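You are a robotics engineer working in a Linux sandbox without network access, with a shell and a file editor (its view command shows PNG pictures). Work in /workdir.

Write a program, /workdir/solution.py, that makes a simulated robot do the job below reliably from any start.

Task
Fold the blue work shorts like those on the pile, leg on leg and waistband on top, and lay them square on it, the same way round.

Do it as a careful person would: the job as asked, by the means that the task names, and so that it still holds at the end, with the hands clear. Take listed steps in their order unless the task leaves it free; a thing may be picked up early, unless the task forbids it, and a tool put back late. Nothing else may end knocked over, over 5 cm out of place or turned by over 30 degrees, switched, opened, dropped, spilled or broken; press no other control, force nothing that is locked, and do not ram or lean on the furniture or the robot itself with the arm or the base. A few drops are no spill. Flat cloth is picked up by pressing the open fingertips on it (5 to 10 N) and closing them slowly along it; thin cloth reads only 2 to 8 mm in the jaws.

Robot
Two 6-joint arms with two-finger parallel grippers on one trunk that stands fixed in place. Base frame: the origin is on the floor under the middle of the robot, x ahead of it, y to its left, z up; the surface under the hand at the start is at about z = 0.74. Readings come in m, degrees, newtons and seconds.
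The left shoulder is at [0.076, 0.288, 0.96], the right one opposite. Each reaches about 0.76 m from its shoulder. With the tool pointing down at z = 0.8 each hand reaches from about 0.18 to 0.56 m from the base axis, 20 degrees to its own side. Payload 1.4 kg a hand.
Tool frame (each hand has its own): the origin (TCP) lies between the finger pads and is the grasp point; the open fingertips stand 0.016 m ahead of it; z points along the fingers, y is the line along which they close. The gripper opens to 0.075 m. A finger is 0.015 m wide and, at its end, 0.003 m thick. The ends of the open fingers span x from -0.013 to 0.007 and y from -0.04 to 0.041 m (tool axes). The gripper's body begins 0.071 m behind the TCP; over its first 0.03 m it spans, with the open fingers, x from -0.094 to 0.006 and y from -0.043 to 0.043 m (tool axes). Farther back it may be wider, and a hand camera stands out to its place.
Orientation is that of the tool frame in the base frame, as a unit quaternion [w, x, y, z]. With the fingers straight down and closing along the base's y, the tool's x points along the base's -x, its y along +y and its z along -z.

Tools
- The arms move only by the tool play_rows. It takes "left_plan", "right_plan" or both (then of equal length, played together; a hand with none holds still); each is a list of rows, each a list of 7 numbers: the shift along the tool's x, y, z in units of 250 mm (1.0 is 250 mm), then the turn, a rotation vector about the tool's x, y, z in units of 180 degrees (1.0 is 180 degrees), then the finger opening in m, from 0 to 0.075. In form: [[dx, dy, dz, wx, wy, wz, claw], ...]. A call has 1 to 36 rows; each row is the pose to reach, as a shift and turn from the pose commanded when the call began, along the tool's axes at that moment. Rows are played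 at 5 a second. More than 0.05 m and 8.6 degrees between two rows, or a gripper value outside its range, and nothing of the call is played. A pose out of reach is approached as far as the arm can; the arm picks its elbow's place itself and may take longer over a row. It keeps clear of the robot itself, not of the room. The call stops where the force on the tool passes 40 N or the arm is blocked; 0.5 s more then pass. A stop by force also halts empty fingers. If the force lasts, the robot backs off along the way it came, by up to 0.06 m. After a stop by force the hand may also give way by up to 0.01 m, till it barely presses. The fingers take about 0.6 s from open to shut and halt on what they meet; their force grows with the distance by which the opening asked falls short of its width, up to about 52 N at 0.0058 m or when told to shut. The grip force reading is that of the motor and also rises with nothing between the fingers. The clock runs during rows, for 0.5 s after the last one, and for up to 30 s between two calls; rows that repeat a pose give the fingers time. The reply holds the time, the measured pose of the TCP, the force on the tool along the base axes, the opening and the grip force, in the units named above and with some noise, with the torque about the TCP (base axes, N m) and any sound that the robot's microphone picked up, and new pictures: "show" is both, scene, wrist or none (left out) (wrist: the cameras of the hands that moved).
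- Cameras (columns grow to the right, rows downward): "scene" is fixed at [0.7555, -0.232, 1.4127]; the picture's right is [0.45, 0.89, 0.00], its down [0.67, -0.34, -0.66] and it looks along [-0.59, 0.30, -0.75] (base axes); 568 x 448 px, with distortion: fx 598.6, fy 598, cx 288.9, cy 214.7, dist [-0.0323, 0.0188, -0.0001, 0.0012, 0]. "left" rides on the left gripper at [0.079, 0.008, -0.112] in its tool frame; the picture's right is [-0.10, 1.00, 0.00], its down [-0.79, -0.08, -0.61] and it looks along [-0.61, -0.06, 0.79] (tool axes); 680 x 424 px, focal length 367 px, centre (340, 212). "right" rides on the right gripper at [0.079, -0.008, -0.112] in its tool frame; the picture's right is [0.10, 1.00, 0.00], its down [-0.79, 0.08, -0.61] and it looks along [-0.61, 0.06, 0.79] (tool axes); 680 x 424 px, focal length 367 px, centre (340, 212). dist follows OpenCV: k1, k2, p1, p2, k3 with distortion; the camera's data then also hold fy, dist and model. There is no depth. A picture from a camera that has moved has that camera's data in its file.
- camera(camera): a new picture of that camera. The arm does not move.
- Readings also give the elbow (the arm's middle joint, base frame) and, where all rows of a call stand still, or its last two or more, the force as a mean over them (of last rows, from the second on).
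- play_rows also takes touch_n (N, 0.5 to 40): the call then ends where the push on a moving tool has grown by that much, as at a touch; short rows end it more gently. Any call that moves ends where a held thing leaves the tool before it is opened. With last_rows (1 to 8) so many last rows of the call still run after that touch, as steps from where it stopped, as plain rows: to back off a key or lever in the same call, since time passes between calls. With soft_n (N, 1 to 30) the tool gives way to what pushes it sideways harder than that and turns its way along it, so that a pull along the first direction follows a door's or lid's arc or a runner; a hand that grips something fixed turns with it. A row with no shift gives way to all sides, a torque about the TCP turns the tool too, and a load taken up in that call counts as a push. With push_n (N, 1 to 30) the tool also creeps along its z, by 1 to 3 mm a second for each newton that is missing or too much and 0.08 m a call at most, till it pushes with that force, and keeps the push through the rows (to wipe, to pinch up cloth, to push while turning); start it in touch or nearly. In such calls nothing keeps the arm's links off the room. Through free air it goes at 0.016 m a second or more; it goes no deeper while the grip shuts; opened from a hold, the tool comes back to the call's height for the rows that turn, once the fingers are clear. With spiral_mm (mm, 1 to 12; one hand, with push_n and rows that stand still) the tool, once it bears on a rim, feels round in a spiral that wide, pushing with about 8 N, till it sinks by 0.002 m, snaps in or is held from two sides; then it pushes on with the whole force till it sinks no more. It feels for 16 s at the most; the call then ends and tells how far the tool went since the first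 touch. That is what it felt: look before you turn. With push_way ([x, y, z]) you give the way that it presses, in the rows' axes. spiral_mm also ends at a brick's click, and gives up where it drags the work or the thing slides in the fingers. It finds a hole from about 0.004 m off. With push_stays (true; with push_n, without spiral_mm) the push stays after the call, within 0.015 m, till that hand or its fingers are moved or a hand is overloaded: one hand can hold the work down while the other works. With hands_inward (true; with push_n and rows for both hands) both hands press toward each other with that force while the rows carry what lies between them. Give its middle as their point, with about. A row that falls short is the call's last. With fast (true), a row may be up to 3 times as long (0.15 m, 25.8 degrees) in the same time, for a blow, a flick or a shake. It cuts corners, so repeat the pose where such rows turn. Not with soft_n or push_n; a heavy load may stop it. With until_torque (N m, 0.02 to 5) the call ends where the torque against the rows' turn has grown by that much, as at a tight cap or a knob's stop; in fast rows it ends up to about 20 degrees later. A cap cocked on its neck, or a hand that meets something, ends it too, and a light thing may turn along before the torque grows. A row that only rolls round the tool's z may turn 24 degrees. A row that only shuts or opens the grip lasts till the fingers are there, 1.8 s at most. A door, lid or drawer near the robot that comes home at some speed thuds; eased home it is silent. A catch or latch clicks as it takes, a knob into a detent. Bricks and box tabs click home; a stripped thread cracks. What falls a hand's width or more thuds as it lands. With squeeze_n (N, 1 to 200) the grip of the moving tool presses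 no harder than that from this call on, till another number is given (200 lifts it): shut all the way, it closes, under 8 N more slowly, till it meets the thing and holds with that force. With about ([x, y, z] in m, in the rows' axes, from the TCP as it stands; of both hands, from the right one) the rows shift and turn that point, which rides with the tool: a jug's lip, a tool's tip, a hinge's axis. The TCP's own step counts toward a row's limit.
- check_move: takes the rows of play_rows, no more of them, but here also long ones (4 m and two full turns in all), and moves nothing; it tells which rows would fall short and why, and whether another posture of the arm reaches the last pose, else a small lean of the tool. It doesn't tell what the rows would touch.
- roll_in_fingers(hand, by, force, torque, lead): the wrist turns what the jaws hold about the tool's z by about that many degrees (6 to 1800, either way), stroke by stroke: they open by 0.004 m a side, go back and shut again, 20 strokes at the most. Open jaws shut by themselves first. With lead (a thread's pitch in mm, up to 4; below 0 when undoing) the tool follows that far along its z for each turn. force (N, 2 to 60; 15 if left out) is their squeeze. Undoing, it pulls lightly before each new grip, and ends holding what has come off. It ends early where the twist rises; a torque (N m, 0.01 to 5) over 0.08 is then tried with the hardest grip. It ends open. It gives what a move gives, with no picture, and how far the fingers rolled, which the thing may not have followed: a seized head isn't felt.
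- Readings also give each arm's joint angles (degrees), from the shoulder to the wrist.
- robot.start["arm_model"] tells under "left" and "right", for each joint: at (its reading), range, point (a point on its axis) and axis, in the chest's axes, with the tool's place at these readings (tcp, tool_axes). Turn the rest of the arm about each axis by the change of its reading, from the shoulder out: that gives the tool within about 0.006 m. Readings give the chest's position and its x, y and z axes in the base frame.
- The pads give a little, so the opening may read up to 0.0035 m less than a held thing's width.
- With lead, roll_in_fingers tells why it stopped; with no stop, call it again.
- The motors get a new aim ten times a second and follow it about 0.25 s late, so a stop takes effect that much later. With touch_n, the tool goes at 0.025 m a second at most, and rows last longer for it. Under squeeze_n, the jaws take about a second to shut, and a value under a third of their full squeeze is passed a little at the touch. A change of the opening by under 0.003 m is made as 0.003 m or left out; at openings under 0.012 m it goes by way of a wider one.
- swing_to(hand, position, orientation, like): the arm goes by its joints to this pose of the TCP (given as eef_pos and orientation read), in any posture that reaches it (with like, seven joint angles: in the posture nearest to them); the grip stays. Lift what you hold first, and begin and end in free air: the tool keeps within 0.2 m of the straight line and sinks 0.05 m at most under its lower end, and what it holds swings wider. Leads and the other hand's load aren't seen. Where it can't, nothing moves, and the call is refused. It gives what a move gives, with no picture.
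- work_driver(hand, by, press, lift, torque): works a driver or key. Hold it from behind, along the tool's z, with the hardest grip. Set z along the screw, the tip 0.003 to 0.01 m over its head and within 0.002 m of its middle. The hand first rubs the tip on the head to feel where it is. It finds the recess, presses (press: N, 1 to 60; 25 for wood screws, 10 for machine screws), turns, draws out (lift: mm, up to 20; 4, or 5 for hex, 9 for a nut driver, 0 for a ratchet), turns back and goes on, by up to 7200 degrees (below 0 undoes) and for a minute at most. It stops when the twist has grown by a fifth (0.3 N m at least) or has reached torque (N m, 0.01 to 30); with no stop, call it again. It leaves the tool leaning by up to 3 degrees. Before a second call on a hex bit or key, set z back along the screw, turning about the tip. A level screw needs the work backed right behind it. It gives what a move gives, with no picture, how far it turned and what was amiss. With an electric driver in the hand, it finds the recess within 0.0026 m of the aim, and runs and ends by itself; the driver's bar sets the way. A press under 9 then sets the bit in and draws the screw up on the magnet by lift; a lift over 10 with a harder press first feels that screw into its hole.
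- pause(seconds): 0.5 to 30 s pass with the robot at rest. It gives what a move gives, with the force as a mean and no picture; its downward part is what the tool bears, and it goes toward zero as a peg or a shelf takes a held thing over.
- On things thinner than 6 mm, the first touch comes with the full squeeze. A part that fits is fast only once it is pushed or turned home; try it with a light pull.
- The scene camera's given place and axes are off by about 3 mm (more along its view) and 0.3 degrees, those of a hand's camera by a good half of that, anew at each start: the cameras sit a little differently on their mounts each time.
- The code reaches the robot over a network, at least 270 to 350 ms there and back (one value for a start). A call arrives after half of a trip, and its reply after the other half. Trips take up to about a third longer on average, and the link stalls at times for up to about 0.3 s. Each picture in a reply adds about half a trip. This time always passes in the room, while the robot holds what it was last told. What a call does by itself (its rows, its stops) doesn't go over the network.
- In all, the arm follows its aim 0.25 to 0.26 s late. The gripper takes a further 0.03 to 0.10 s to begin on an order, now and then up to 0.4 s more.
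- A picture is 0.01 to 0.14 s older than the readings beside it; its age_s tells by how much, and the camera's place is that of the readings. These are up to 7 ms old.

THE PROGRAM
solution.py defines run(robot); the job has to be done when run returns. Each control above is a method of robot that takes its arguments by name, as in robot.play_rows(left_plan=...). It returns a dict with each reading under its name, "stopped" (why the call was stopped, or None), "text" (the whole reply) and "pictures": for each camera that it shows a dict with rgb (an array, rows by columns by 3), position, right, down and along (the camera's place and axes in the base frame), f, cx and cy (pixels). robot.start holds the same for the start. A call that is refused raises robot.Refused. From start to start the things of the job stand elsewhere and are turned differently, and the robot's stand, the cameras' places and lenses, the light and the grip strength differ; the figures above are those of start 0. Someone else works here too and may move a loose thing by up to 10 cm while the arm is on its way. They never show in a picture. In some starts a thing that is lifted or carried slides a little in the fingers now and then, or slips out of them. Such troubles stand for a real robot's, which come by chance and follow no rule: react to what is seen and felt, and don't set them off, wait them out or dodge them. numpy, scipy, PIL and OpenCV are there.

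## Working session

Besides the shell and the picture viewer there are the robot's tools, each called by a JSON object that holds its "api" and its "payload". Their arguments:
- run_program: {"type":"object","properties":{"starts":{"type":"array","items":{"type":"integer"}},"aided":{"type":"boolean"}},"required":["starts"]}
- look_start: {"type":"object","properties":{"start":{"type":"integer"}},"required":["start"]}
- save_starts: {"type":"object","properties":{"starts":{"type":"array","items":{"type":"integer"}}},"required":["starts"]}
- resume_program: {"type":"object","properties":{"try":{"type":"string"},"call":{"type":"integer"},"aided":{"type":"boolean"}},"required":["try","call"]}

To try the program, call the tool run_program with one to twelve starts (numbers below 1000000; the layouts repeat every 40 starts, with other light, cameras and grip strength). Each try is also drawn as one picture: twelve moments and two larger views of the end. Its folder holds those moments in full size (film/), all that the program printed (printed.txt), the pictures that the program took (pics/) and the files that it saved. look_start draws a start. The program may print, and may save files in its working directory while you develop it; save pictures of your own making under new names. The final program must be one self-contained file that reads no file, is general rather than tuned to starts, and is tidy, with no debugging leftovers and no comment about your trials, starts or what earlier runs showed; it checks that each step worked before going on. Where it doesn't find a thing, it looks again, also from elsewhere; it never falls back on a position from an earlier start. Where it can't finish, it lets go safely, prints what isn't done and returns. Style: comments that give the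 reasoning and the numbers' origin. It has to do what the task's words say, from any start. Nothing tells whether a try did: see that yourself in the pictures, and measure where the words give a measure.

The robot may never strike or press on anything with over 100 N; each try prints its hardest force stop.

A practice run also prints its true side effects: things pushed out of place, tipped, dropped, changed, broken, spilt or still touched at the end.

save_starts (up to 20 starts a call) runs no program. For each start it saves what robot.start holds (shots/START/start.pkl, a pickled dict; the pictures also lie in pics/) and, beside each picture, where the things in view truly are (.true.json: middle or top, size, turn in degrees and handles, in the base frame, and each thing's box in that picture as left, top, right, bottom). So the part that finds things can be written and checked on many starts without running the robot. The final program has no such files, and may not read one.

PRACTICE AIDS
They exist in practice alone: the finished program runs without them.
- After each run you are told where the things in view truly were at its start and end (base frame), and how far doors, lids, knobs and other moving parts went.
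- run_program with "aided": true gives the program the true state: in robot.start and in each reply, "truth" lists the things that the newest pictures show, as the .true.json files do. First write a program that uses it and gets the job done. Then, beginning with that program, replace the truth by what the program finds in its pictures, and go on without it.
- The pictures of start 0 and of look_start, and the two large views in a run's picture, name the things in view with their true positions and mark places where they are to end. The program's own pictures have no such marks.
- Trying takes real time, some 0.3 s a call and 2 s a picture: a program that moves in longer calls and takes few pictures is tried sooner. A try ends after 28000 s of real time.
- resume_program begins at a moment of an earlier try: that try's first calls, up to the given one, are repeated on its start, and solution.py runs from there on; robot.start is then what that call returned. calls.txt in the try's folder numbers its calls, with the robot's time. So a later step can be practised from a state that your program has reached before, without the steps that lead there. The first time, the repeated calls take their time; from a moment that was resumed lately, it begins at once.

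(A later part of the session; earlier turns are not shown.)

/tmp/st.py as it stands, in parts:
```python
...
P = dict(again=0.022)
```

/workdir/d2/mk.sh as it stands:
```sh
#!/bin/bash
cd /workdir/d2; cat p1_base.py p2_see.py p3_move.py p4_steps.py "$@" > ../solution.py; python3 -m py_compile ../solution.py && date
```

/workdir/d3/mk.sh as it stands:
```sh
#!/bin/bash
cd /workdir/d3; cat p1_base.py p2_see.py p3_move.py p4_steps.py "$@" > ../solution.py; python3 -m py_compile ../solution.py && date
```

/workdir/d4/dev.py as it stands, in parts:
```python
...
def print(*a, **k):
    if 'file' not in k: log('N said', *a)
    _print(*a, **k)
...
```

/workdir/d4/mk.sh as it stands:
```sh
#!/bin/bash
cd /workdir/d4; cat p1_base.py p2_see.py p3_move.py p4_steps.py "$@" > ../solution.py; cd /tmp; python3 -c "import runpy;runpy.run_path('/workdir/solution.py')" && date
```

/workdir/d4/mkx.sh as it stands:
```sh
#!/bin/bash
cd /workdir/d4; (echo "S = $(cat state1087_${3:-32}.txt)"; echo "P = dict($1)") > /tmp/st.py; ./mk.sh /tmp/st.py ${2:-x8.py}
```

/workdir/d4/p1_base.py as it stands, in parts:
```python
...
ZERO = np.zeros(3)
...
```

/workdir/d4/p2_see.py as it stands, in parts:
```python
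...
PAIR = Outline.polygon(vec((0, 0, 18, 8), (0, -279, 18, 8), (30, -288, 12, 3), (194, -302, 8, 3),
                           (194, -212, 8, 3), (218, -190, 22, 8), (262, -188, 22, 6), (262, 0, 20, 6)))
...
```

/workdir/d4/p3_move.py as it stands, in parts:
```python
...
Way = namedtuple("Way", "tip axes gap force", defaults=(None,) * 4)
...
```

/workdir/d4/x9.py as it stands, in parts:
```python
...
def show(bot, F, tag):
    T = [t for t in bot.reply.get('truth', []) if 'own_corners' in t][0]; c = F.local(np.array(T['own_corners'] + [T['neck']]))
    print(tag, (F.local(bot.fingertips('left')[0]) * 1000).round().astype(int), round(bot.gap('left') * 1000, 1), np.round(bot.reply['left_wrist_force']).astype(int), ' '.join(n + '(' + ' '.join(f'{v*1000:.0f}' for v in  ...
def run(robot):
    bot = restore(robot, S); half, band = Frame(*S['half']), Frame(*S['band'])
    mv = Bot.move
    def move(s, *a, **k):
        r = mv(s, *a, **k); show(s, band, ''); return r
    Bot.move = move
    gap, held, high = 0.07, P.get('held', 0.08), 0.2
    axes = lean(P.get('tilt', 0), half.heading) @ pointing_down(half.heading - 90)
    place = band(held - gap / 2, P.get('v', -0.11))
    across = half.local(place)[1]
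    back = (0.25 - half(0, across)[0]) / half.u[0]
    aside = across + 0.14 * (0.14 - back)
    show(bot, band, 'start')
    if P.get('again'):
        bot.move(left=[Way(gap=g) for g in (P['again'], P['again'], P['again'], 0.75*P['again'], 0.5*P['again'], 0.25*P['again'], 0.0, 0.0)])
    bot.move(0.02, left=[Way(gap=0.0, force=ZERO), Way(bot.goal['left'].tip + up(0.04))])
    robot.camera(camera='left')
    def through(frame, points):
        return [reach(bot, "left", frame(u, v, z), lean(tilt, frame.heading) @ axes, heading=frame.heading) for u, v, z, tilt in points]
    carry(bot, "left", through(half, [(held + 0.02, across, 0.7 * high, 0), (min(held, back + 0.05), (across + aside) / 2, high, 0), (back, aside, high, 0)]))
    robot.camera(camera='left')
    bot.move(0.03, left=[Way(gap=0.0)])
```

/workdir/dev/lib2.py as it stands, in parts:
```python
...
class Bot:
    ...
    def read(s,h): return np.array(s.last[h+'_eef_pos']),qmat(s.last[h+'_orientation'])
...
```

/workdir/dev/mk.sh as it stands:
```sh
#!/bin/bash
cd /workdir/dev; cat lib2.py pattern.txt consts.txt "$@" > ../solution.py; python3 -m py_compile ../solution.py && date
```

{"api": "resume_program", "payload": {"try": "044_start1087", "call": 35, "aided": true}}

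```text
start 1087: the program ran to its end; ended at 118 s after 5 calls; force stops 0; side effects: work shorts is still touched; picture: runs/050_start1087/film.png
truly, at the start (base frame, m): blue work shorts middle [0.426, 0.0, 0.743], its own corners (two of the hem, then the upper outer ends) [[0.685, -0.3, 0.746], [0.641, 0.333, 0.746], [0.171, 0.181, 0.747], [0.199, -0.211, 0.751]], the middle of its top edge [0.185, -0.017, 0.742], 100% lying open; folded blue shorts middle [0.412, -0.501, 0.764], turned -89.0 degrees; folded blue shorts middle [0.392, -0.504, 0.748], turned -91.0 degrees
truly, at the end (base frame, m): blue work shorts middle [0.385, 0.036, 0.783], its own corners (two of the hem, then the upper outer ends) [[0.623, -0.133, 0.743], [0.576, -0.13, 0.755], [0.205, 0.01, 0.921], [0.152, -0.008, 0.75]], the middle of its top edge [0.192, 0.084, 0.89], 43% lying open; folded blue shorts middle [0.412, -0.501, 0.764], turned -89.0 degrees; folded blue shorts middle [0.392, -0.504, 0.748], turned -91.0 degrees
start [  51 -107    3] 10.1 [-4 -2 22] HR(450 -329 2) HL(458 -323 16) WL(2 -178 20) WR(-1 -159 8) N(3 -20 22)
 [  74 -108   34] 10.1 [ 0 -1 -1] HR(450 -329 2) HL(458 -323 15) WL(19 -168 40) WR(12 -152 27) N(14 -33 28)
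 [  3 -92 190] 10.1 [ 2  0 -2] HR(373 -298 4) HL(326 -295 16) WL(-45 -156 181) WR(-98 -175 10) N(-57 -85 150)
 [  3 -91 189] 10.1 [ 1 -1  0] HR(373 -298 3) HL(326 -295 15) WL(-45 -156 181) WR(-98 -174 10) N(-58 -82 150)
```

```bash
cd /workdir/d4; ./mkx.sh "again=0.022" x9.py 34
```

```text
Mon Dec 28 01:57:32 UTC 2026
```

{"api": "resume_program", "payload": {"try": "044_start1087", "call": 35, "aided": true}}

```text
start 1087: the program crashed; ended at 113 s after 1 calls; force stops 0; side effects: work shorts is still touched; picture: runs/051_start1087/film.png
truly, at the start (base frame, m): blue work shorts middle [0.426, 0.0, 0.743], its own corners (two of the hem, then the upper outer ends) [[0.685, -0.3, 0.746], [0.641, 0.333, 0.746], [0.171, 0.181, 0.747], [0.199, -0.211, 0.751]], the middle of its top edge [0.185, -0.017, 0.742], 100% lying open; folded blue shorts middle [0.412, -0.501, 0.764], turned -89.0 degrees; folded blue shorts middle [0.392, -0.504, 0.748], turned -91.0 degrees
truly, at the end (base frame, m): blue work shorts middle [0.48, 0.022, 0.746], its own corners (two of the hem, then the upper outer ends) [[0.7, -0.165, 0.742], [0.708, -0.159, 0.755], [0.251, -0.016, 0.758], [0.247, 0.002, 0.746]], the middle of its top edge [0.251, 0.151, 0.76], 49% lying open; folded blue shorts middle [0.412, -0.501, 0.764], turned -89.0 degrees; folded blue shorts middle [0.392, -0.504, 0.748], turned -91.0 degrees
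start [  51 -107    3] 10.1 [-4 -2 22] HR(450 -329 2) HL(458 -323 16) WL(2 -178 20) WR(-1 -159 8) N(3 -20 22)
Traceback (most recent call last):
  File "solution.py", line 1166, in run
    bot.move(left=[Way(gap=g) for g in (P['again'], P['again'], P['again'], 0.75*P['again'], 0.5*P['again'], 0.25*P['again'], 0.0, 0.0)])
    ~~~~~~~~^^^^^^^^^^^^^^^^^^^^^^^^^^^^^^^^^^^^^^^^^^^^^^^^^^^^^^^^^^^^^^^^^^^^^^^^^^^^^^^^^^^^^^^^^^^^^^^^^^^^^^^^^^^^^^^^^^^^^^^^^^^^^
  File "solution.py", line 1156, in move
    r = mv(s, *a, **k); show(s, band, ''); return r
  File "solution.py", line 589, in move
    raise Failed(f"a move was stopped: {trouble}")
<run_path>.Failed: a move was stopped: out of reach
```

```bash
cd /workdir/d4; python3 - <<'E'
s=open('x9.py').read()
a=s.index("        bot.move(left=[Way(gap=g)"); b=s.index("    bot.move(0.02, left=[Way(gap=0.0, force=ZERO)")
s=s[:a]+'''        o = P['again']; tip = bot.goal['left'].tip
        try: bot.move(left=[Way(tip - 0.5 * g * half.u, gap=g) for g in (o, o, o, 0.75*o, 0.5*o, 0.25*o, 0.0, 0.0)])
        except Failed as e: print(e, bot.reply['text'][:400]); show(bot, band, 'stopped')
'''+s[b:]
open('x9.py','w').write(s)
E
./mkx.sh "again=0.022" x9.py 34
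```

```text
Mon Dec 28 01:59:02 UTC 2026
```

{"api": "resume_program", "payload": {"try": "044_start1087", "call": 35, "aided": true}}

```text
start 1087: the program ran to its end; ended at 121 s after 6 calls; force stops 0; side effects: work shorts is still touched; picture: runs/052_start1087/film.png
truly, at the start (base frame, m): blue work shorts middle [0.426, 0.0, 0.743], its own corners (two of the hem, then the upper outer ends) [[0.685, -0.3, 0.746], [0.641, 0.333, 0.746], [0.171, 0.181, 0.747], [0.199, -0.211, 0.751]], the middle of its top edge [0.185, -0.017, 0.742], 100% lying open; folded blue shorts middle [0.412, -0.501, 0.764], turned -89.0 degrees; folded blue shorts middle [0.392, -0.504, 0.748], turned -91.0 degrees
truly, at the end (base frame, m): blue work shorts middle [0.389, 0.034, 0.785], its own corners (two of the hem, then the upper outer ends) [[0.635, -0.13, 0.744], [0.579, -0.127, 0.756], [0.206, 0.009, 0.922], [0.159, -0.015, 0.75]], the middle of its top edge [0.193, 0.08, 0.889], 43% lying open; folded blue shorts middle [0.412, -0.501, 0.764], turned -89.0 degrees; folded blue shorts middle [0.392, -0.504, 0.748], turned -91.0 degrees
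start [  51 -107    3] 10.1 [-4 -2 22] HR(450 -329 2) HL(458 -323 16) WL(2 -178 20) WR(-1 -159 8) N(3 -20 22)
 [  56 -106    3] 10.5 [-4 -1 21] HR(450 -329 2) HL(458 -323 15) WL(7 -176 22) WR(3 -160 9) N(5 -21 22)
 [  74 -110   35] 10.1 [ 3 -2 -2] HR(450 -329 2) HL(458 -323 15) WL(20 -169 40) WR(11 -153 27) N(14 -34 28)
 [  3 -93 192] 10.1 [ 2 -2  0] HR(385 -295 4) HL(328 -292 16) WL(-44 -157 182) WR(-91 -181 9) N(-57 -86 150)
 [  3 -93 191] 10.1 [ 1 -1  0] HR(385 -295 4) HL(329 -292 16) WL(-44 -157 182) WR(-91 -181 10) N(-57 -86 149)
```

```bash
cd /workdir/d4; ./mk.sh; cmp ../solution.py old12/solution_044.py && echo same
```

```text
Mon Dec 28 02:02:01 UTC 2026
same
```

{"api": "run_program", "payload": {"starts": [1096,1097,1098,1099,1100,1101,1102,1103,1104,1105,1106,1107]}}

```text
start 1096: the program ran to its end; ended at 212 s after 67 calls; force stops 0; side effects: none; picture: runs/053_start1096/film.png
truly, at the start (base frame, m): blue work shorts middle [0.426, 0.0, 0.743], its own corners (two of the hem, then the upper outer ends) [[0.685, -0.3, 0.746], [0.641, 0.333, 0.746], [0.171, 0.181, 0.747], [0.199, -0.211, 0.751]], the middle of its top edge [0.185, -0.017, 0.742], 100% lying open
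truly, at the end (base frame, m): blue work shorts middle [0.387, -0.52, 0.781], its own corners (two of the hem, then the upper outer ends) [[0.46, -0.695, 0.773], [0.459, -0.689, 0.794], [0.531, -0.578, 0.774], [0.522, -0.578, 0.799]], the middle of its top edge [0.536, -0.398, 0.793], 30% lying open; folded blue shorts middle [0.403, -0.537, 0.764], turned -95.0 degrees; folded blue shorts middle [0.384, -0.53, 0.748], turned -98.0 degrees
The shorts are folded and lie square on the pile.

start 1097: the program ran to its end; ended at 216 s after 67 calls; force stops 0; side effects: none; picture: runs/053_start1097/film.png
truly, at the start (base frame, m): blue work shorts middle [0.426, 0.0, 0.743], its own corners (two of the hem, then the upper outer ends) [[0.685, -0.3, 0.746], [0.641, 0.333, 0.746], [0.171, 0.181, 0.747], [0.199, -0.211, 0.751]], the middle of its top edge [0.185, -0.017, 0.742], 100% lying open
truly, at the end (base frame, m): blue work shorts middle [0.364, -0.507, 0.782], its own corners (two of the hem, then the upper outer ends) [[0.472, -0.662, 0.771], [0.468, -0.663, 0.79], [0.513, -0.535, 0.784], [0.508, -0.54, 0.801]], the middle of its top edge [0.487, -0.359, 0.792], 29% lying open; folded blue shorts middle [0.381, -0.518, 0.764], turned -84.0 degrees; folded blue shorts middle [0.363, -0.518, 0.748], turned -86.0 degrees
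The shorts are folded and lie square on the pile.

start 1098: the program ran to its end; ended at 213 s after 67 calls; force stops 0; side effects: none; picture: runs/053_start1098/film.png
truly, at the start (base frame, m): blue work shorts middle [0.442, 0.065, 0.743], its own corners (two of the hem, then the upper outer ends) [[0.714, -0.223, 0.747], [0.642, 0.407, 0.747], [0.179, 0.234, 0.747], [0.225, -0.156, 0.751]], the middle of its top edge [0.202, 0.037, 0.742], 100% lying open; folded blue shorts middle [0.405, -0.541, 0.764], turned -76.0 degrees; folded blue shorts middle [0.387, -0.538, 0.748], turned -79.0 degrees
truly, at the end (base frame, m): blue work shorts middle [0.383, -0.528, 0.781], its own corners (two of the hem, then the upper outer ends) [[0.507, -0.68, 0.774], [0.504, -0.681, 0.784], [0.534, -0.527, 0.779], [0.53, -0.545, 0.8]], the middle of its top edge [0.483, -0.366, 0.796], 30% lying open; folded blue shorts middle [0.405, -0.541, 0.764], turned -76.0 degrees; folded blue shorts middle [0.387, -0.538, 0.748], turned -79.0 degrees
The shorts are folded and lie square on the pile.

start 1099: the program ran to its end; ended at 230 s after 69 calls; force stops 0; side effects: none; picture: runs/053_start1099/film.png
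truly, at the start (base frame, m): blue work shorts middle [0.476, -0.1, 0.743], its own corners (two of the hem, then the upper outer ends) [[0.735, -0.4, 0.746], [0.691, 0.233, 0.746], [0.221, 0.081, 0.747], [0.249, -0.311, 0.751]], the middle of its top edge [0.235, -0.117, 0.742], 100% lying open
truly, at the end (base frame, m): blue work shorts middle [0.454, -0.6, 0.782], its own corners (two of the hem, then the upper outer ends) [[0.471, -0.791, 0.774], [0.47, -0.785, 0.793], [0.585, -0.681, 0.782], [0.571, -0.695, 0.801]], the middle of its top edge [0.627, -0.518, 0.796], 30% lying open; folded blue shorts middle [0.466, -0.62, 0.764], turned -109.0 degrees; folded blue shorts middle [0.458, -0.604, 0.748], turned -112.0 degrees
The shorts are folded and lie square on the pile.

start 1100: the program ran to its end; ended at 210 s after 67 calls; force stops 0; side effects: none; picture: runs/053_start1100/film.png
truly, at the start (base frame, m): blue work shorts middle [0.426, 0.0, 0.743], its own corners (two of the hem, then the upper outer ends) [[0.685, -0.3, 0.746], [0.641, 0.333, 0.746], [0.171, 0.181, 0.747], [0.199, -0.211, 0.751]], the middle of its top edge [0.185, -0.017, 0.742], 100% lying open; folded blue shorts middle [0.372, -0.554, 0.764], turned -98.0 degrees; folded blue shorts middle [0.354, -0.545, 0.748], turned -100.0 degrees
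truly, at the end (base frame, m): blue work shorts middle [0.362, -0.528, 0.782], its own corners (two of the hem, then the upper outer ends) [[0.423, -0.712, 0.773], [0.408, -0.709, 0.787], [0.511, -0.573, 0.78], [0.494, -0.607, 0.789]], the middle of its top edge [0.517, -0.422, 0.799], 31% lying open; folded blue shorts middle [0.354, -0.545, 0.748], turned -100.0 degrees
The shorts are folded and lie square on the pile.

start 1101: the program ran to its end; ended at 225 s after 69 calls; force stops 0; side effects: none; picture: runs/053_start1101/film.png
truly, at the start (base frame, m): blue work shorts middle [0.426, -0.1, 0.743], its own corners (two of the hem, then the upper outer ends) [[0.685, -0.4, 0.746], [0.641, 0.233, 0.746], [0.171, 0.081, 0.747], [0.199, -0.311, 0.751]], the middle of its top edge [0.185, -0.117, 0.742], 100% lying open; folded blue shorts middle [0.425, -0.629, 0.764], turned -88.0 degrees; folded blue shorts middle [0.405, -0.632, 0.748], turned -91.0 degrees
truly, at the end (base frame, m): blue work shorts middle [0.413, -0.614, 0.781], its own corners (two of the hem, then the upper outer ends) [[0.496, -0.787, 0.773], [0.493, -0.787, 0.786], [0.564, -0.649, 0.778], [0.555, -0.669, 0.796]], the middle of its top edge [0.552, -0.482, 0.798], 31% lying open; folded blue shorts middle [0.425, -0.629, 0.764], turned -88.0 degrees; folded blue shorts middle [0.405, -0.632, 0.748], turned -91.0 degrees
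The shorts are folded and lie square on the pile.

start 1102: the program ran to its end; ended at 227 s after 69 calls; force stops 0; side effects: none; picture: runs/053_start1102/film.png
truly, at the start (base frame, m): blue work shorts middle [0.426, -0.1, 0.743], its own corners (two of the hem, then the upper outer ends) [[0.685, -0.4, 0.746], [0.641, 0.233, 0.746], [0.171, 0.081, 0.747], [0.199, -0.311, 0.751]], the middle of its top edge [0.185, -0.117, 0.742], 100% lying open; folded blue shorts middle [0.382, -0.611, 0.764], turned -76.0 degrees; folded blue shorts middle [0.364, -0.608, 0.748], turned -79.0 degrees
truly, at the end (base frame, m): blue work shorts middle [0.363, -0.602, 0.781], its own corners (two of the hem, then the upper outer ends) [[0.482, -0.752, 0.773], [0.479, -0.748, 0.794], [0.514, -0.619, 0.774], [0.509, -0.625, 0.797]], the middle of its top edge [0.474, -0.447, 0.794], 30% lying open; folded blue shorts middle [0.382, -0.611, 0.764], turned -76.0 degrees; folded blue shorts middle [0.364, -0.608, 0.748], turned -79.0 degrees
The shorts are folded and lie square on the pile.

start 1103: the program ran to its end; ended at 222 s after 67 calls; force stops 0; side effects: none; picture: runs/053_start1103/film.png
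truly, at the start (base frame, m): blue work shorts middle [0.426, 0.0, 0.743], its own corners (two of the hem, then the upper outer ends) [[0.685, -0.3, 0.746], [0.641, 0.333, 0.746], [0.171, 0.181, 0.747], [0.199, -0.211, 0.751]], the middle of its top edge [0.185, -0.017, 0.742], 100% lying open
truly, at the end (base frame, m): blue work shorts middle [0.388, -0.515, 0.781], its own corners (two of the hem, then the upper outer ends) [[0.472, -0.686, 0.774], [0.471, -0.682, 0.794], [0.531, -0.562, 0.78], [0.527, -0.568, 0.802]], the middle of its top edge [0.531, -0.387, 0.795], 30% lying open; folded blue shorts middle [0.407, -0.531, 0.764], turned -91.0 degrees; folded blue shorts middle [0.387, -0.532, 0.748], turned -93.0 degrees
The shorts are folded and lie square on the pile.

start 1104: the program ran to its end; ended at 202 s after 59 calls; force stops 0; side effects: none; picture: runs/053_start1104/film.png
truly, at the start (base frame, m): blue work shorts middle [0.426, 0.0, 0.743], its own corners (two of the hem, then the upper outer ends) [[0.685, -0.3, 0.746], [0.641, 0.333, 0.746], [0.171, 0.181, 0.747], [0.199, -0.211, 0.751]], the middle of its top edge [0.185, -0.017, 0.742], 100% lying open; folded blue shorts middle [0.39, -0.56, 0.764], turned -107.0 degrees; folded blue shorts middle [0.381, -0.544, 0.748], turned -110.0 degrees
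truly, at the end (base frame, m): blue work shorts middle [0.391, 0.244, 0.755], its own corners (two of the hem, then the upper outer ends) [[0.572, 0.123, 0.749], [0.567, 0.115, 0.741], [0.557, 0.244, 0.742], [0.259, 0.452, 0.758]], the middle of its top edge [0.43, 0.393, 0.742], 29% lying open; folded blue shorts middle [0.39, -0.56, 0.764], turned -107.0 degrees; folded blue shorts middle [0.381, -0.544, 0.748], turned -110.0 degrees
Trouble while sliding the pair to the pile: the pictures do not show the folded pair beside the pile.
Giving up: the pictures show no stage of the folding to go on from.
Not done: sliding the pair to the pile, laying it on the pile, smoothing its top, getting it square.

start 1105: the program ran to its end; ended at 217 s after 68 calls; force stops 0; side effects: none; picture: runs/053_start1105/film.png
truly, at the start (base frame, m): blue work shorts middle [0.426, 0.0, 0.743], its own corners (two of the hem, then the upper outer ends) [[0.685, -0.3, 0.746], [0.641, 0.333, 0.746], [0.171, 0.181, 0.747], [0.199, -0.211, 0.751]], the middle of its top edge [0.185, -0.017, 0.742], 100% lying open
truly, at the end (base frame, m): blue work shorts middle [0.439, -0.487, 0.781], its own corners (two of the hem, then the upper outer ends) [[0.443, -0.678, 0.775], [0.436, -0.668, 0.797], [0.558, -0.584, 0.778], [0.553, -0.591, 0.797]], the middle of its top edge [0.621, -0.416, 0.794], 30% lying open; folded blue shorts middle [0.454, -0.515, 0.764], turned -112.0 degrees; folded blue shorts middle [0.449, -0.497, 0.748], turned -114.0 degrees
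The shorts are folded and lie square on the pile.

start 1106: the program ran to its end; ended at 223 s after 67 calls; force stops 0; side effects: none; picture: runs/053_start1106/film.png
truly, at the start (base frame, m): blue work shorts middle [0.426, 0.0, 0.743], its own corners (two of the hem, then the upper outer ends) [[0.685, -0.3, 0.746], [0.641, 0.333, 0.746], [0.171, 0.181, 0.747], [0.199, -0.211, 0.751]], the middle of its top edge [0.185, -0.017, 0.742], 100% lying open; folded blue shorts middle [0.401, -0.494, 0.764], turned -97.0 degrees; folded blue shorts middle [0.383, -0.486, 0.748], turned -99.0 degrees
truly, at the end (base frame, m): blue work shorts middle [0.386, -0.479, 0.782], its own corners (two of the hem, then the upper outer ends) [[0.455, -0.656, 0.771], [0.454, -0.642, 0.799], [0.529, -0.538, 0.774], [0.523, -0.542, 0.795]], the middle of its top edge [0.537, -0.357, 0.793], 30% lying open; folded blue shorts middle [0.401, -0.494, 0.764], turned -97.0 degrees; folded blue shorts middle [0.383, -0.486, 0.748], turned -99.0 degrees
The shorts are folded and lie square on the pile.

start 1107: the program ran to its end; ended at 219 s after 67 calls; force stops 0; side effects: none; picture: runs/053_start1107/film.png
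truly, at the start (base frame, m): blue work shorts middle [0.426, 0.0, 0.743], its own corners (two of the hem, then the upper outer ends) [[0.685, -0.3, 0.746], [0.641, 0.333, 0.746], [0.171, 0.181, 0.747], [0.199, -0.211, 0.751]], the middle of its top edge [0.185, -0.017, 0.742], 100% lying open; folded blue shorts middle [0.339, -0.511, 0.764], turned -92.0 degrees; folded blue shorts middle [0.319, -0.51, 0.748], turned -95.0 degrees
truly, at the end (base frame, m): blue work shorts middle [0.328, -0.501, 0.782], its own corners (two of the hem, then the upper outer ends) [[0.413, -0.671, 0.768], [0.411, -0.664, 0.793], [0.475, -0.544, 0.781], [0.467, -0.547, 0.803]], the middle of its top edge [0.466, -0.366, 0.792], 29% lying open; folded blue shorts middle [0.339, -0.511, 0.764], turned -92.0 degrees; folded blue shorts middle [0.319, -0.51, 0.748], turned -95.0 degrees
The shorts are folded and lie square on the pile.
```

```bash
cd /workdir; ls runs/053_start1104/pics/*.png | xargs -n1 basename | tr '\n' ' '; cat runs/053_start1104/calls.txt | awk '{printf "%s:%s ",$1,$2}'; cat > d4/mont.py <<'E'
import sys,glob
from PIL import Image,ImageDraw
d=sys.argv[1];a,b=int(sys.argv[2]),int(sys.argv[3]);fs=sorted(glob.glob(f'/workdir/runs/{d}/pics/*.png'))[a:b]
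W,H=510,318;c=4;im=Image.new('RGB',(W*c,H*((len(fs)+c-1)//c)))
for i,f in enumerate(fs):
    p=Image.open(f).resize((W,H));ImageDraw.Draw(p).text((3,3),f.split('/')[-1],fill=(255,0,0));im.paste(p,((i%c)*W,(i//c)*H))
im.save('/workdir/pics/m.jpg',quality=85)
E
python3 d4/mont.py 053_start1104 14 34
```

```text
000_left.png 000_right.png 000_scene.png 001_left.png 001_right.png 002_left.png 002_right.png 004_left.png 004_right.png 005_left.png 005_right.png 009_left.png 009_right.png 012_left.png 020_left.png 020_right.png 023_left.png 033_left.png 033_right.png 045_left.png 045_right.png 048_left.png 055_right.png 059_left.png 059_right.png 063_left.png 063_right.png 068_right.png 069_right.png 074_right.png 075_right.png 079_left.png 079_right.png 080_left.png 080_right.png 082_left.png 082_right.png 1:2.1 2:5.6 3:8.8 4:11.6 5:17.4 6:20.3 7:23.2 8:25.1 9:27.7 10:30.4 11:32.2 12:36.3 13:38.6 14:42.1 15:44.8 16:46.2 17:49.1 18:53.1 19:55.0 20:57.0 21:62.7 22:65.3 23:69.6 24:73.4 25:77.5 26:79.4 27:83.5 28:86.5 29:89.3 30:93.2 31:96.0 32:98.4 33:100.7 34:103.7 35:106.4 36:108.8 37:111.5 38:112.7 39:116.7 40:118.8 41:121.1 42:124.0 43:129.1 44:131.6 45:135.1 46:138.6 47:141.8 48:145.3 49:150.8 50:156.0 51:162.7 52:165.4 53:170.9 54:174.4 55:179.5 56:183.0 57:188.5 58:194.7 59:201.9 
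```

View /workdir/pics/m.jpg

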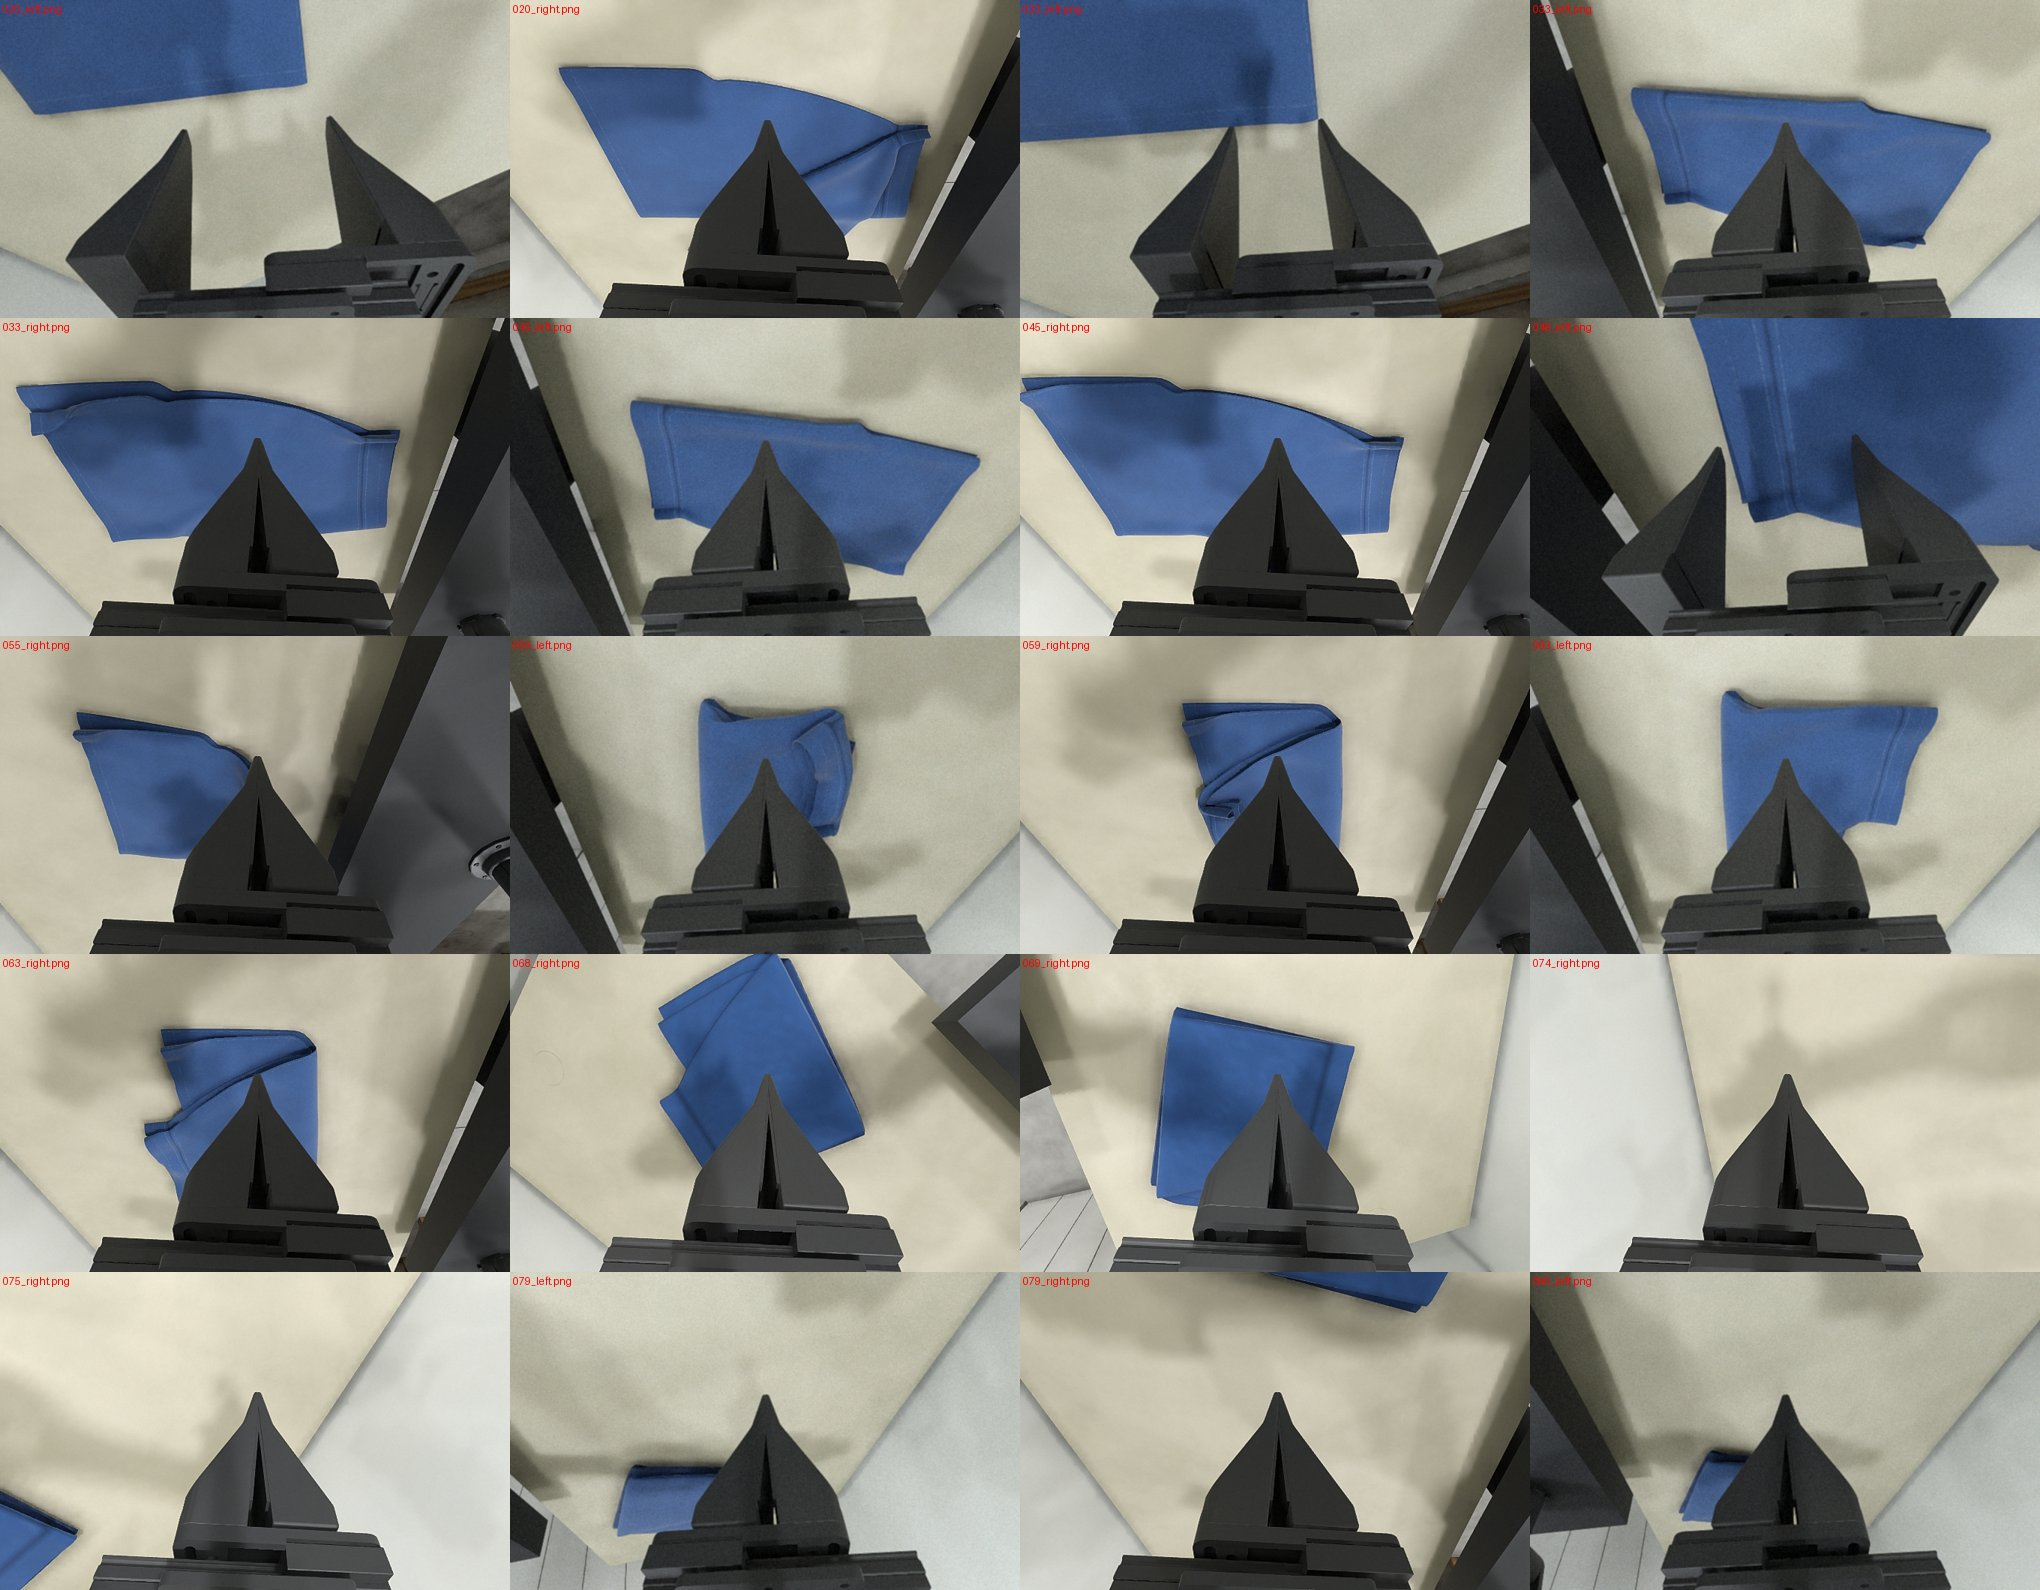

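View /workdir/runs/053_start1104/film.png

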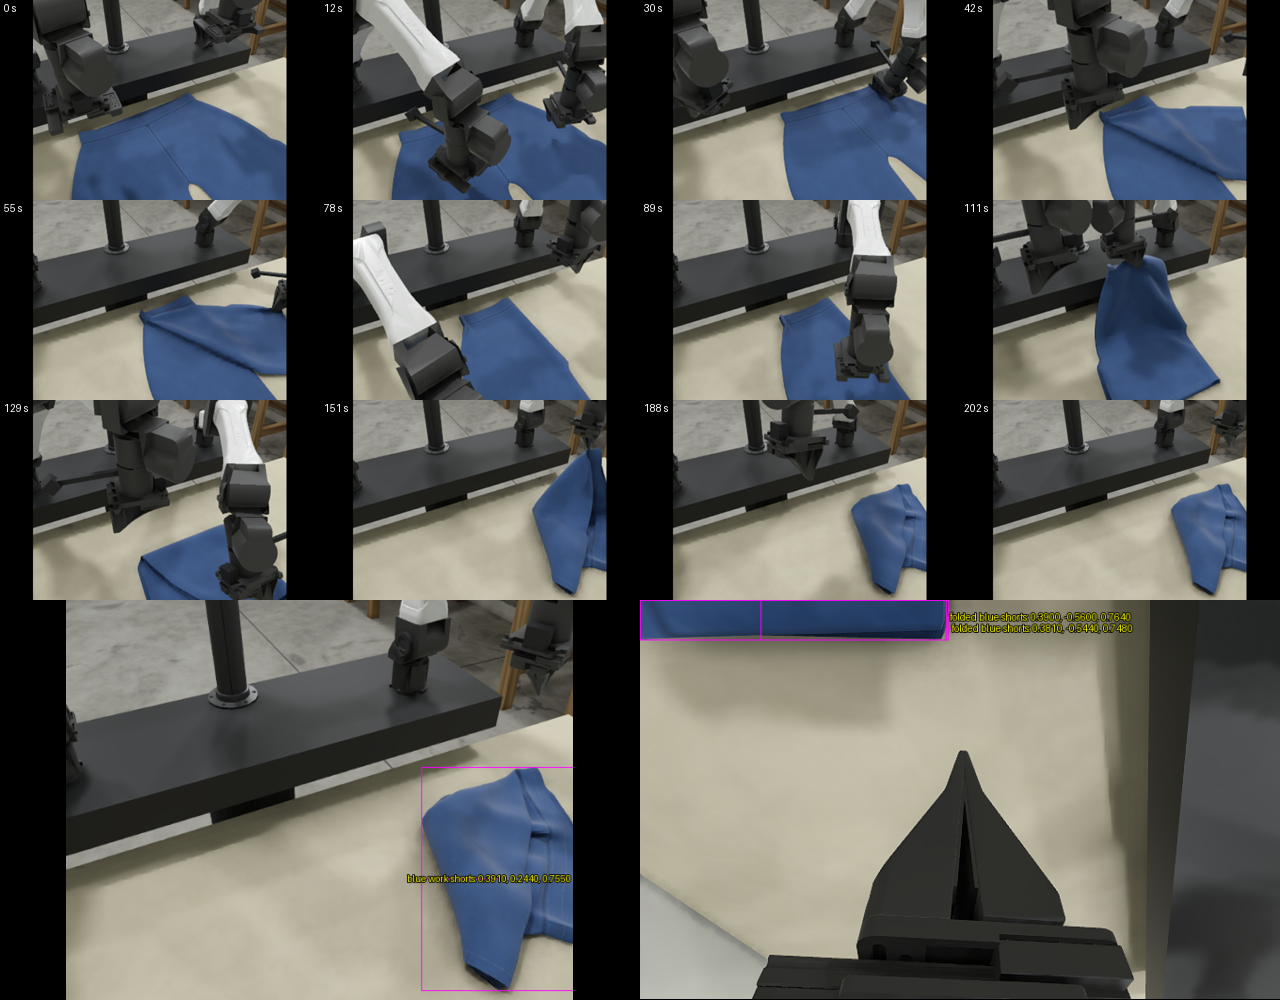

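```bash
cd /workdir; cat > solution.py <<'E'
import numpy as np
def show(r):
    print(r['clock'], r['left_eef_pos'], r['left_finger_gap'], r['left_grasp_force'], r['left_wrist_force'], r['stopped'])
    for t in r.get('truth', []):
        if 'own_corners' in t: print(np.round(np.array(t['own_corners']+[t['neck']])*1000).astype(int).tolist())
def run(robot):
    show(robot.start)
    robot.camera(camera='scene'); robot.camera(camera='left'); robot.camera(camera='right')
    show(robot.pause(seconds=0.5))
E
```

```text
(no output)
```

{"api": "resume_program", "payload": {"try": "053_start1104", "call": 44, "aided": true}}

```text
start 1104: the program ran to its end; ended at 135 s after 4 calls; force stops 0; side effects: none; picture: runs/054_start1104/film.png
truly, at the start (base frame, m): blue work shorts middle [0.426, 0.0, 0.743], its own corners (two of the hem, then the upper outer ends) [[0.685, -0.3, 0.746], [0.641, 0.333, 0.746], [0.171, 0.181, 0.747], [0.199, -0.211, 0.751]], the middle of its top edge [0.185, -0.017, 0.742], 100% lying open; folded blue shorts middle [0.39, -0.56, 0.764], turned -107.0 degrees; folded blue shorts middle [0.381, -0.544, 0.748], turned -110.0 degrees
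truly, at the end (base frame, m): blue work shorts middle [0.472, 0.067, 0.75], its own corners (two of the hem, then the upper outer ends) [[0.547, -0.12, 0.743], [0.547, -0.102, 0.767], [0.62, 0.023, 0.742], [0.616, 0.032, 0.767]], the middle of its top edge [0.609, 0.211, 0.755], 30% lying open
131.6 [0.4252, 0.2254, 0.9658] 0.0 38.1 [0.9, -0.3, -0.2] None
[[547, -120, 743], [547, -102, 767], [620, 23, 742], [616, 32, 767], [609, 211, 755]]
134.7 [0.4251, 0.2255, 0.9658] 0.0 39.2 [1.7, -0.1, 0.6] None
[[547, -120, 743], [547, -102, 767], [620, 23, 742], [616, 32, 767], [609, 211, 755]]
```

{"api": "resume_program", "payload": {"try": "053_start1104", "call": 46, "aided": true}}

```text
start 1104: the program ran to its end; ended at 142 s after 4 calls; force stops 0; side effects: work shorts is still touched; picture: runs/055_start1104/film.png
truly, at the start (base frame, m): blue work shorts middle [0.426, 0.0, 0.743], its own corners (two of the hem, then the upper outer ends) [[0.685, -0.3, 0.746], [0.641, 0.333, 0.746], [0.171, 0.181, 0.747], [0.199, -0.211, 0.751]], the middle of its top edge [0.185, -0.017, 0.742], 100% lying open; folded blue shorts middle [0.39, -0.56, 0.764], turned -107.0 degrees; folded blue shorts middle [0.381, -0.544, 0.748], turned -110.0 degrees
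truly, at the end (base frame, m): blue work shorts middle [0.473, 0.067, 0.751], its own corners (two of the hem, then the upper outer ends) [[0.547, -0.12, 0.743], [0.548, -0.102, 0.766], [0.621, 0.024, 0.742], [0.608, 0.048, 0.81]], the middle of its top edge [0.61, 0.211, 0.753], 30% lying open
138.6 [0.5848, 0.0616, 0.8178] 0.075 0.1 [-1.6, 1.1, -1.6] None
[[547, -120, 743], [548, -102, 766], [621, 24, 742], [608, 48, 810], [610, 211, 753]]
141.4 [0.5849, 0.0617, 0.8177] 0.075 0.2 [-0.2, 0.9, -0.4] None
[[547, -120, 743], [548, -102, 766], [621, 24, 742], [608, 48, 810], [610, 211, 753]]
```

```bash
cd /workdir; cp d4/old12/solution_044.py solution.py; python3 - <<'E'
from PIL import Image
import glob
fs=sorted(glob.glob('/workdir/runs/054_start1104/pics/*.png'))+sorted(glob.glob('/workdir/runs/055_start1104/pics/*.png')); print(fs)
im=Image.new('RGB',(680*3,448*2))
for i,f in enumerate(fs[:6]): im.paste(Image.open(f),((i%3)*680,(i//3)*448))
im.save('/workdir/pics/m.jpg',quality=85)
E
```

```text
['/workdir/runs/054_start1104/pics/064_left.png', '/workdir/runs/054_start1104/pics/064_right.png', '/workdir/runs/054_start1104/pics/065_scene.png', '/workdir/runs/054_start1104/pics/066_left.png', '/workdir/runs/054_start1104/pics/067_right.png', '/workdir/runs/055_start1104/pics/069_scene.png', '/workdir/runs/055_start1104/pics/070_left.png', '/workdir/runs/055_start1104/pics/071_right.png']
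```

View /workdir/pics/m.jpg

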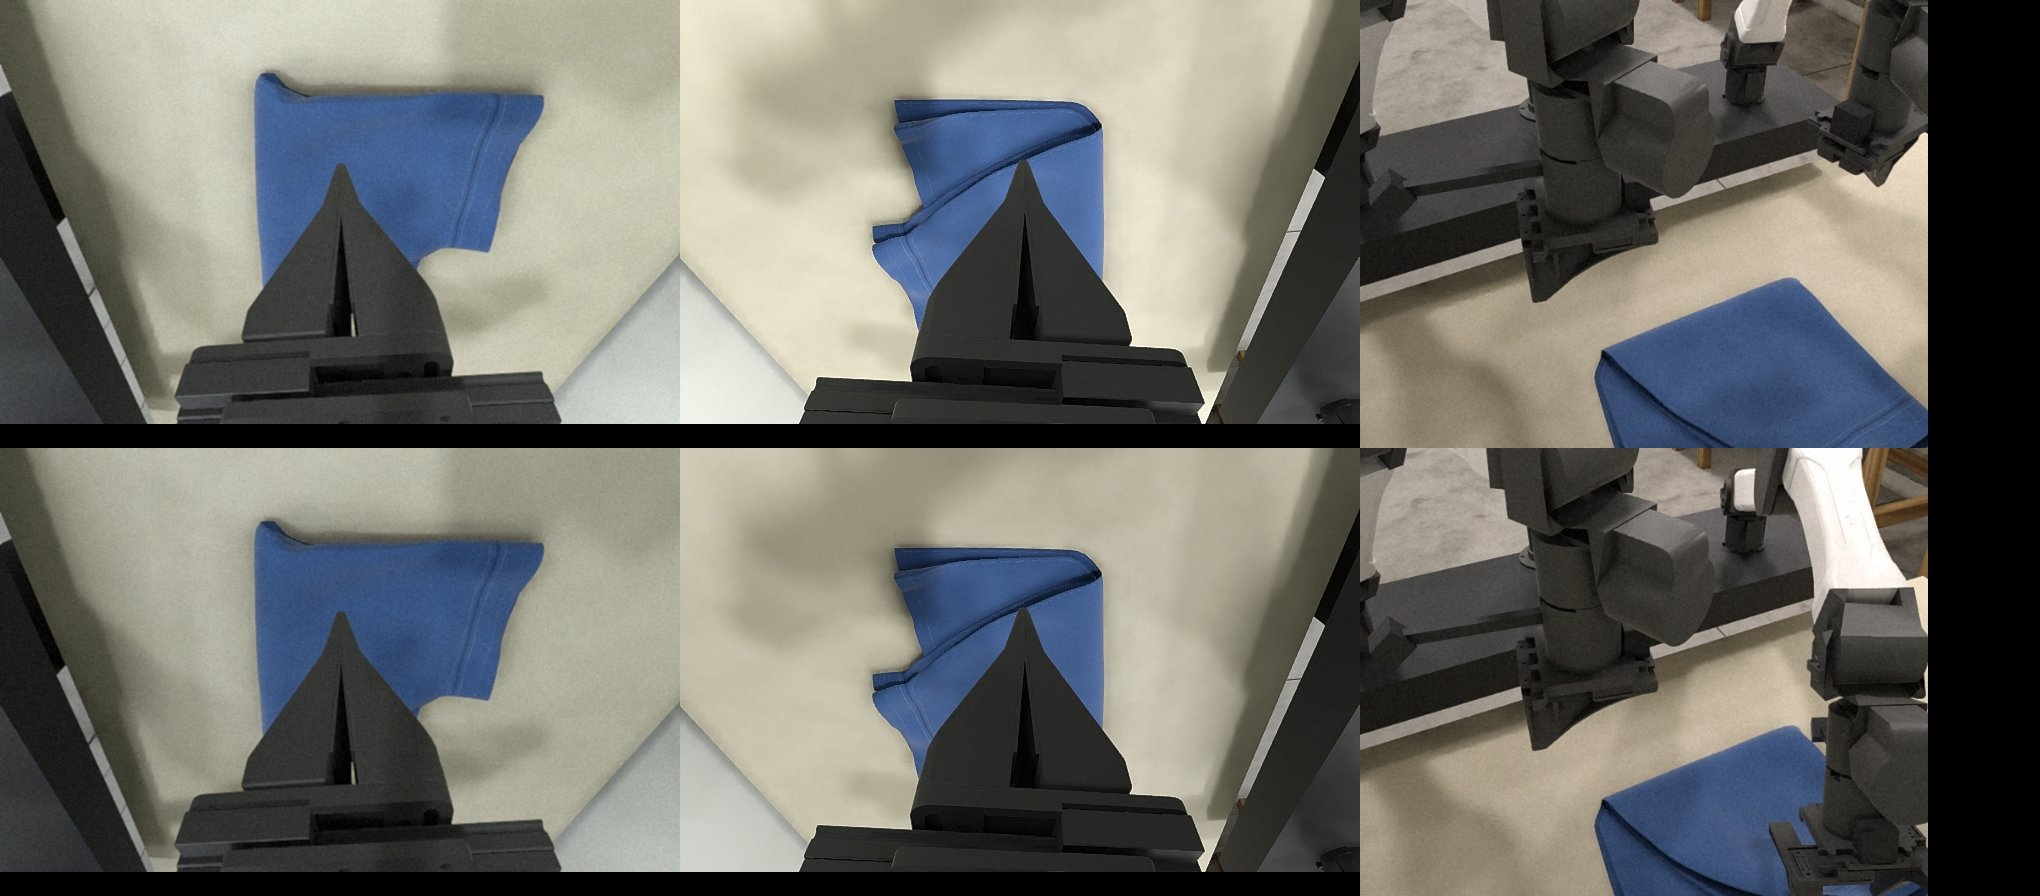

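```bash
cd /workdir; python3 - <<'E'
from PIL import Image
im=Image.new('RGB',(680*2,424))
for i,f in enumerate(['070_left','071_right']): im.paste(Image.open(f'/workdir/runs/055_start1104/pics/{f}.png'),(i*680,0))
im.resize((2040,636)).save('/workdir/pics/m.jpg',quality=90)
E
cd d4; cat > t55.py <<'E'
import glob,re,sys,numpy as np
np.set_printoptions(suppress=True,linewidth=200)
I=lambda s:np.array(re.findall(r'-?\d+\.?\d*',s),float)
rows=[]
for d in sorted(glob.glob('../runs/0[34]*_start*')):
    try: L=open(d+'/log.txt').read().split('\n')
    except: continue
    ix=[i for i,l in enumerate(L) if 'unroll_band/glide |l' in l]
    if len(ix)<2 or not L[ix[-1]+1].strip().startswith('T'): continue
    T=lambda i:I(L[i+1])[:15].reshape(5,3); P=lambda i:I(L[i].split('|l')[1].split(' e')[0])
    a,b=T(ix[-2]),T(ix[-1]);p=P(ix[-1])
    e=[l for l in L if l.startswith('N PAIR.line_up') and 'HR' in l];z=[l for l in L if l.startswith('N end') and 'HR' in l]
    if not e or not z: continue
    E=I(e[-1][e[-1].index('HR'):]);Z=I(z[-1][z[-1].index('HR'):])
    rows.append((d[8:],a[3,2]-740,b[3,2]-740,E[11],Z[11],a[3,0]-p[0],p[1]-37-a[3,1]))
A=np.array([r[1:] for r in rows]);print(len(A),'zWR before, after pat, lined up, end; edge ahead, end aside');print(np.percentile(A,[0,5,25,50,75,95,100],axis=0).round(1))
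for r in sorted(rows,key=lambda r:-r[1])[:14]: print(r[0],np.round(r[1:],1))
print()
for r in sorted(rows,key=lambda r:r[6])[:10]: print(r[0],np.round(r[1:],1))
E
python3 t55.py
```

```text
85 zWR before, after pat, lined up, end; edge ahead, end aside
[[ 12.    9.    9.    5.  -84.  -30. ]
 [ 18.2  14.2  14.   39.2  10.2 -10.6]
 [ 25.   21.   21.   42.   15.   -4. ]
 [ 29.   24.   25.   48.   20.   -1. ]
 [ 34.   27.   28.   54.   25.    4. ]
 [ 39.8  32.8  33.   59.8  28.   10.6]
 [ 47.   47.   49.   65.   33.   13. ]]
042_start1075 [ 47.  47.  49.  53.  -9. -20.]
042_start1076 [42. 33. 33. 60. 15.  0.]
031_start92 [41. 33. 34. 60. 10. -7.]
031_start1019 [40. 21. 20. 42. 13.  1.]
042_start1046 [40. 34. 34. 55. 13. -3.]
043_start1028 [39. 31. 30. 58. 14. -3.]
043_start1034 [39. 29. 29. 51.  7. -2.]
043_start1076 [39. 32. 33. 63. 13. -2.]
031_start115 [ 38.  38.  39.  65.   7. -30.]
039_start1075 [38. 30. 30. 48. 18.  6.]
036_start75 [37. 28. 30. 53. 25.  0.]
041_start1052 [37. 27. 29. 54. 21. -4.]
034_start75 [36. 26. 27. 50. 17. -3.]
039_start1051 [36. 28. 30. 55. 20. -4.]

031_start115 [ 38.  38.  39.  65.   7. -30.]
042_start1075 [ 47.  47.  49.  53.  -9. -20.]
042_start1072 [ 25.  23.  23.  57.  22. -13.]
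041_start1046 [ 33.  31.  32.  55.  23. -12.]
039_start1052 [ 36.  27.  29.  44.  19. -11.]
043_start1072 [36. 31. 30. 62. 15. -9.]
043_start1065 [28. 25. 26. 56. 24. -8.]
031_start92 [41. 33. 34. 60. 10. -7.]
038_start1076 [29. 24. 25.  7. 28. -7.]
039_start1046 [26. 20. 20. 40. 16. -7.]
```

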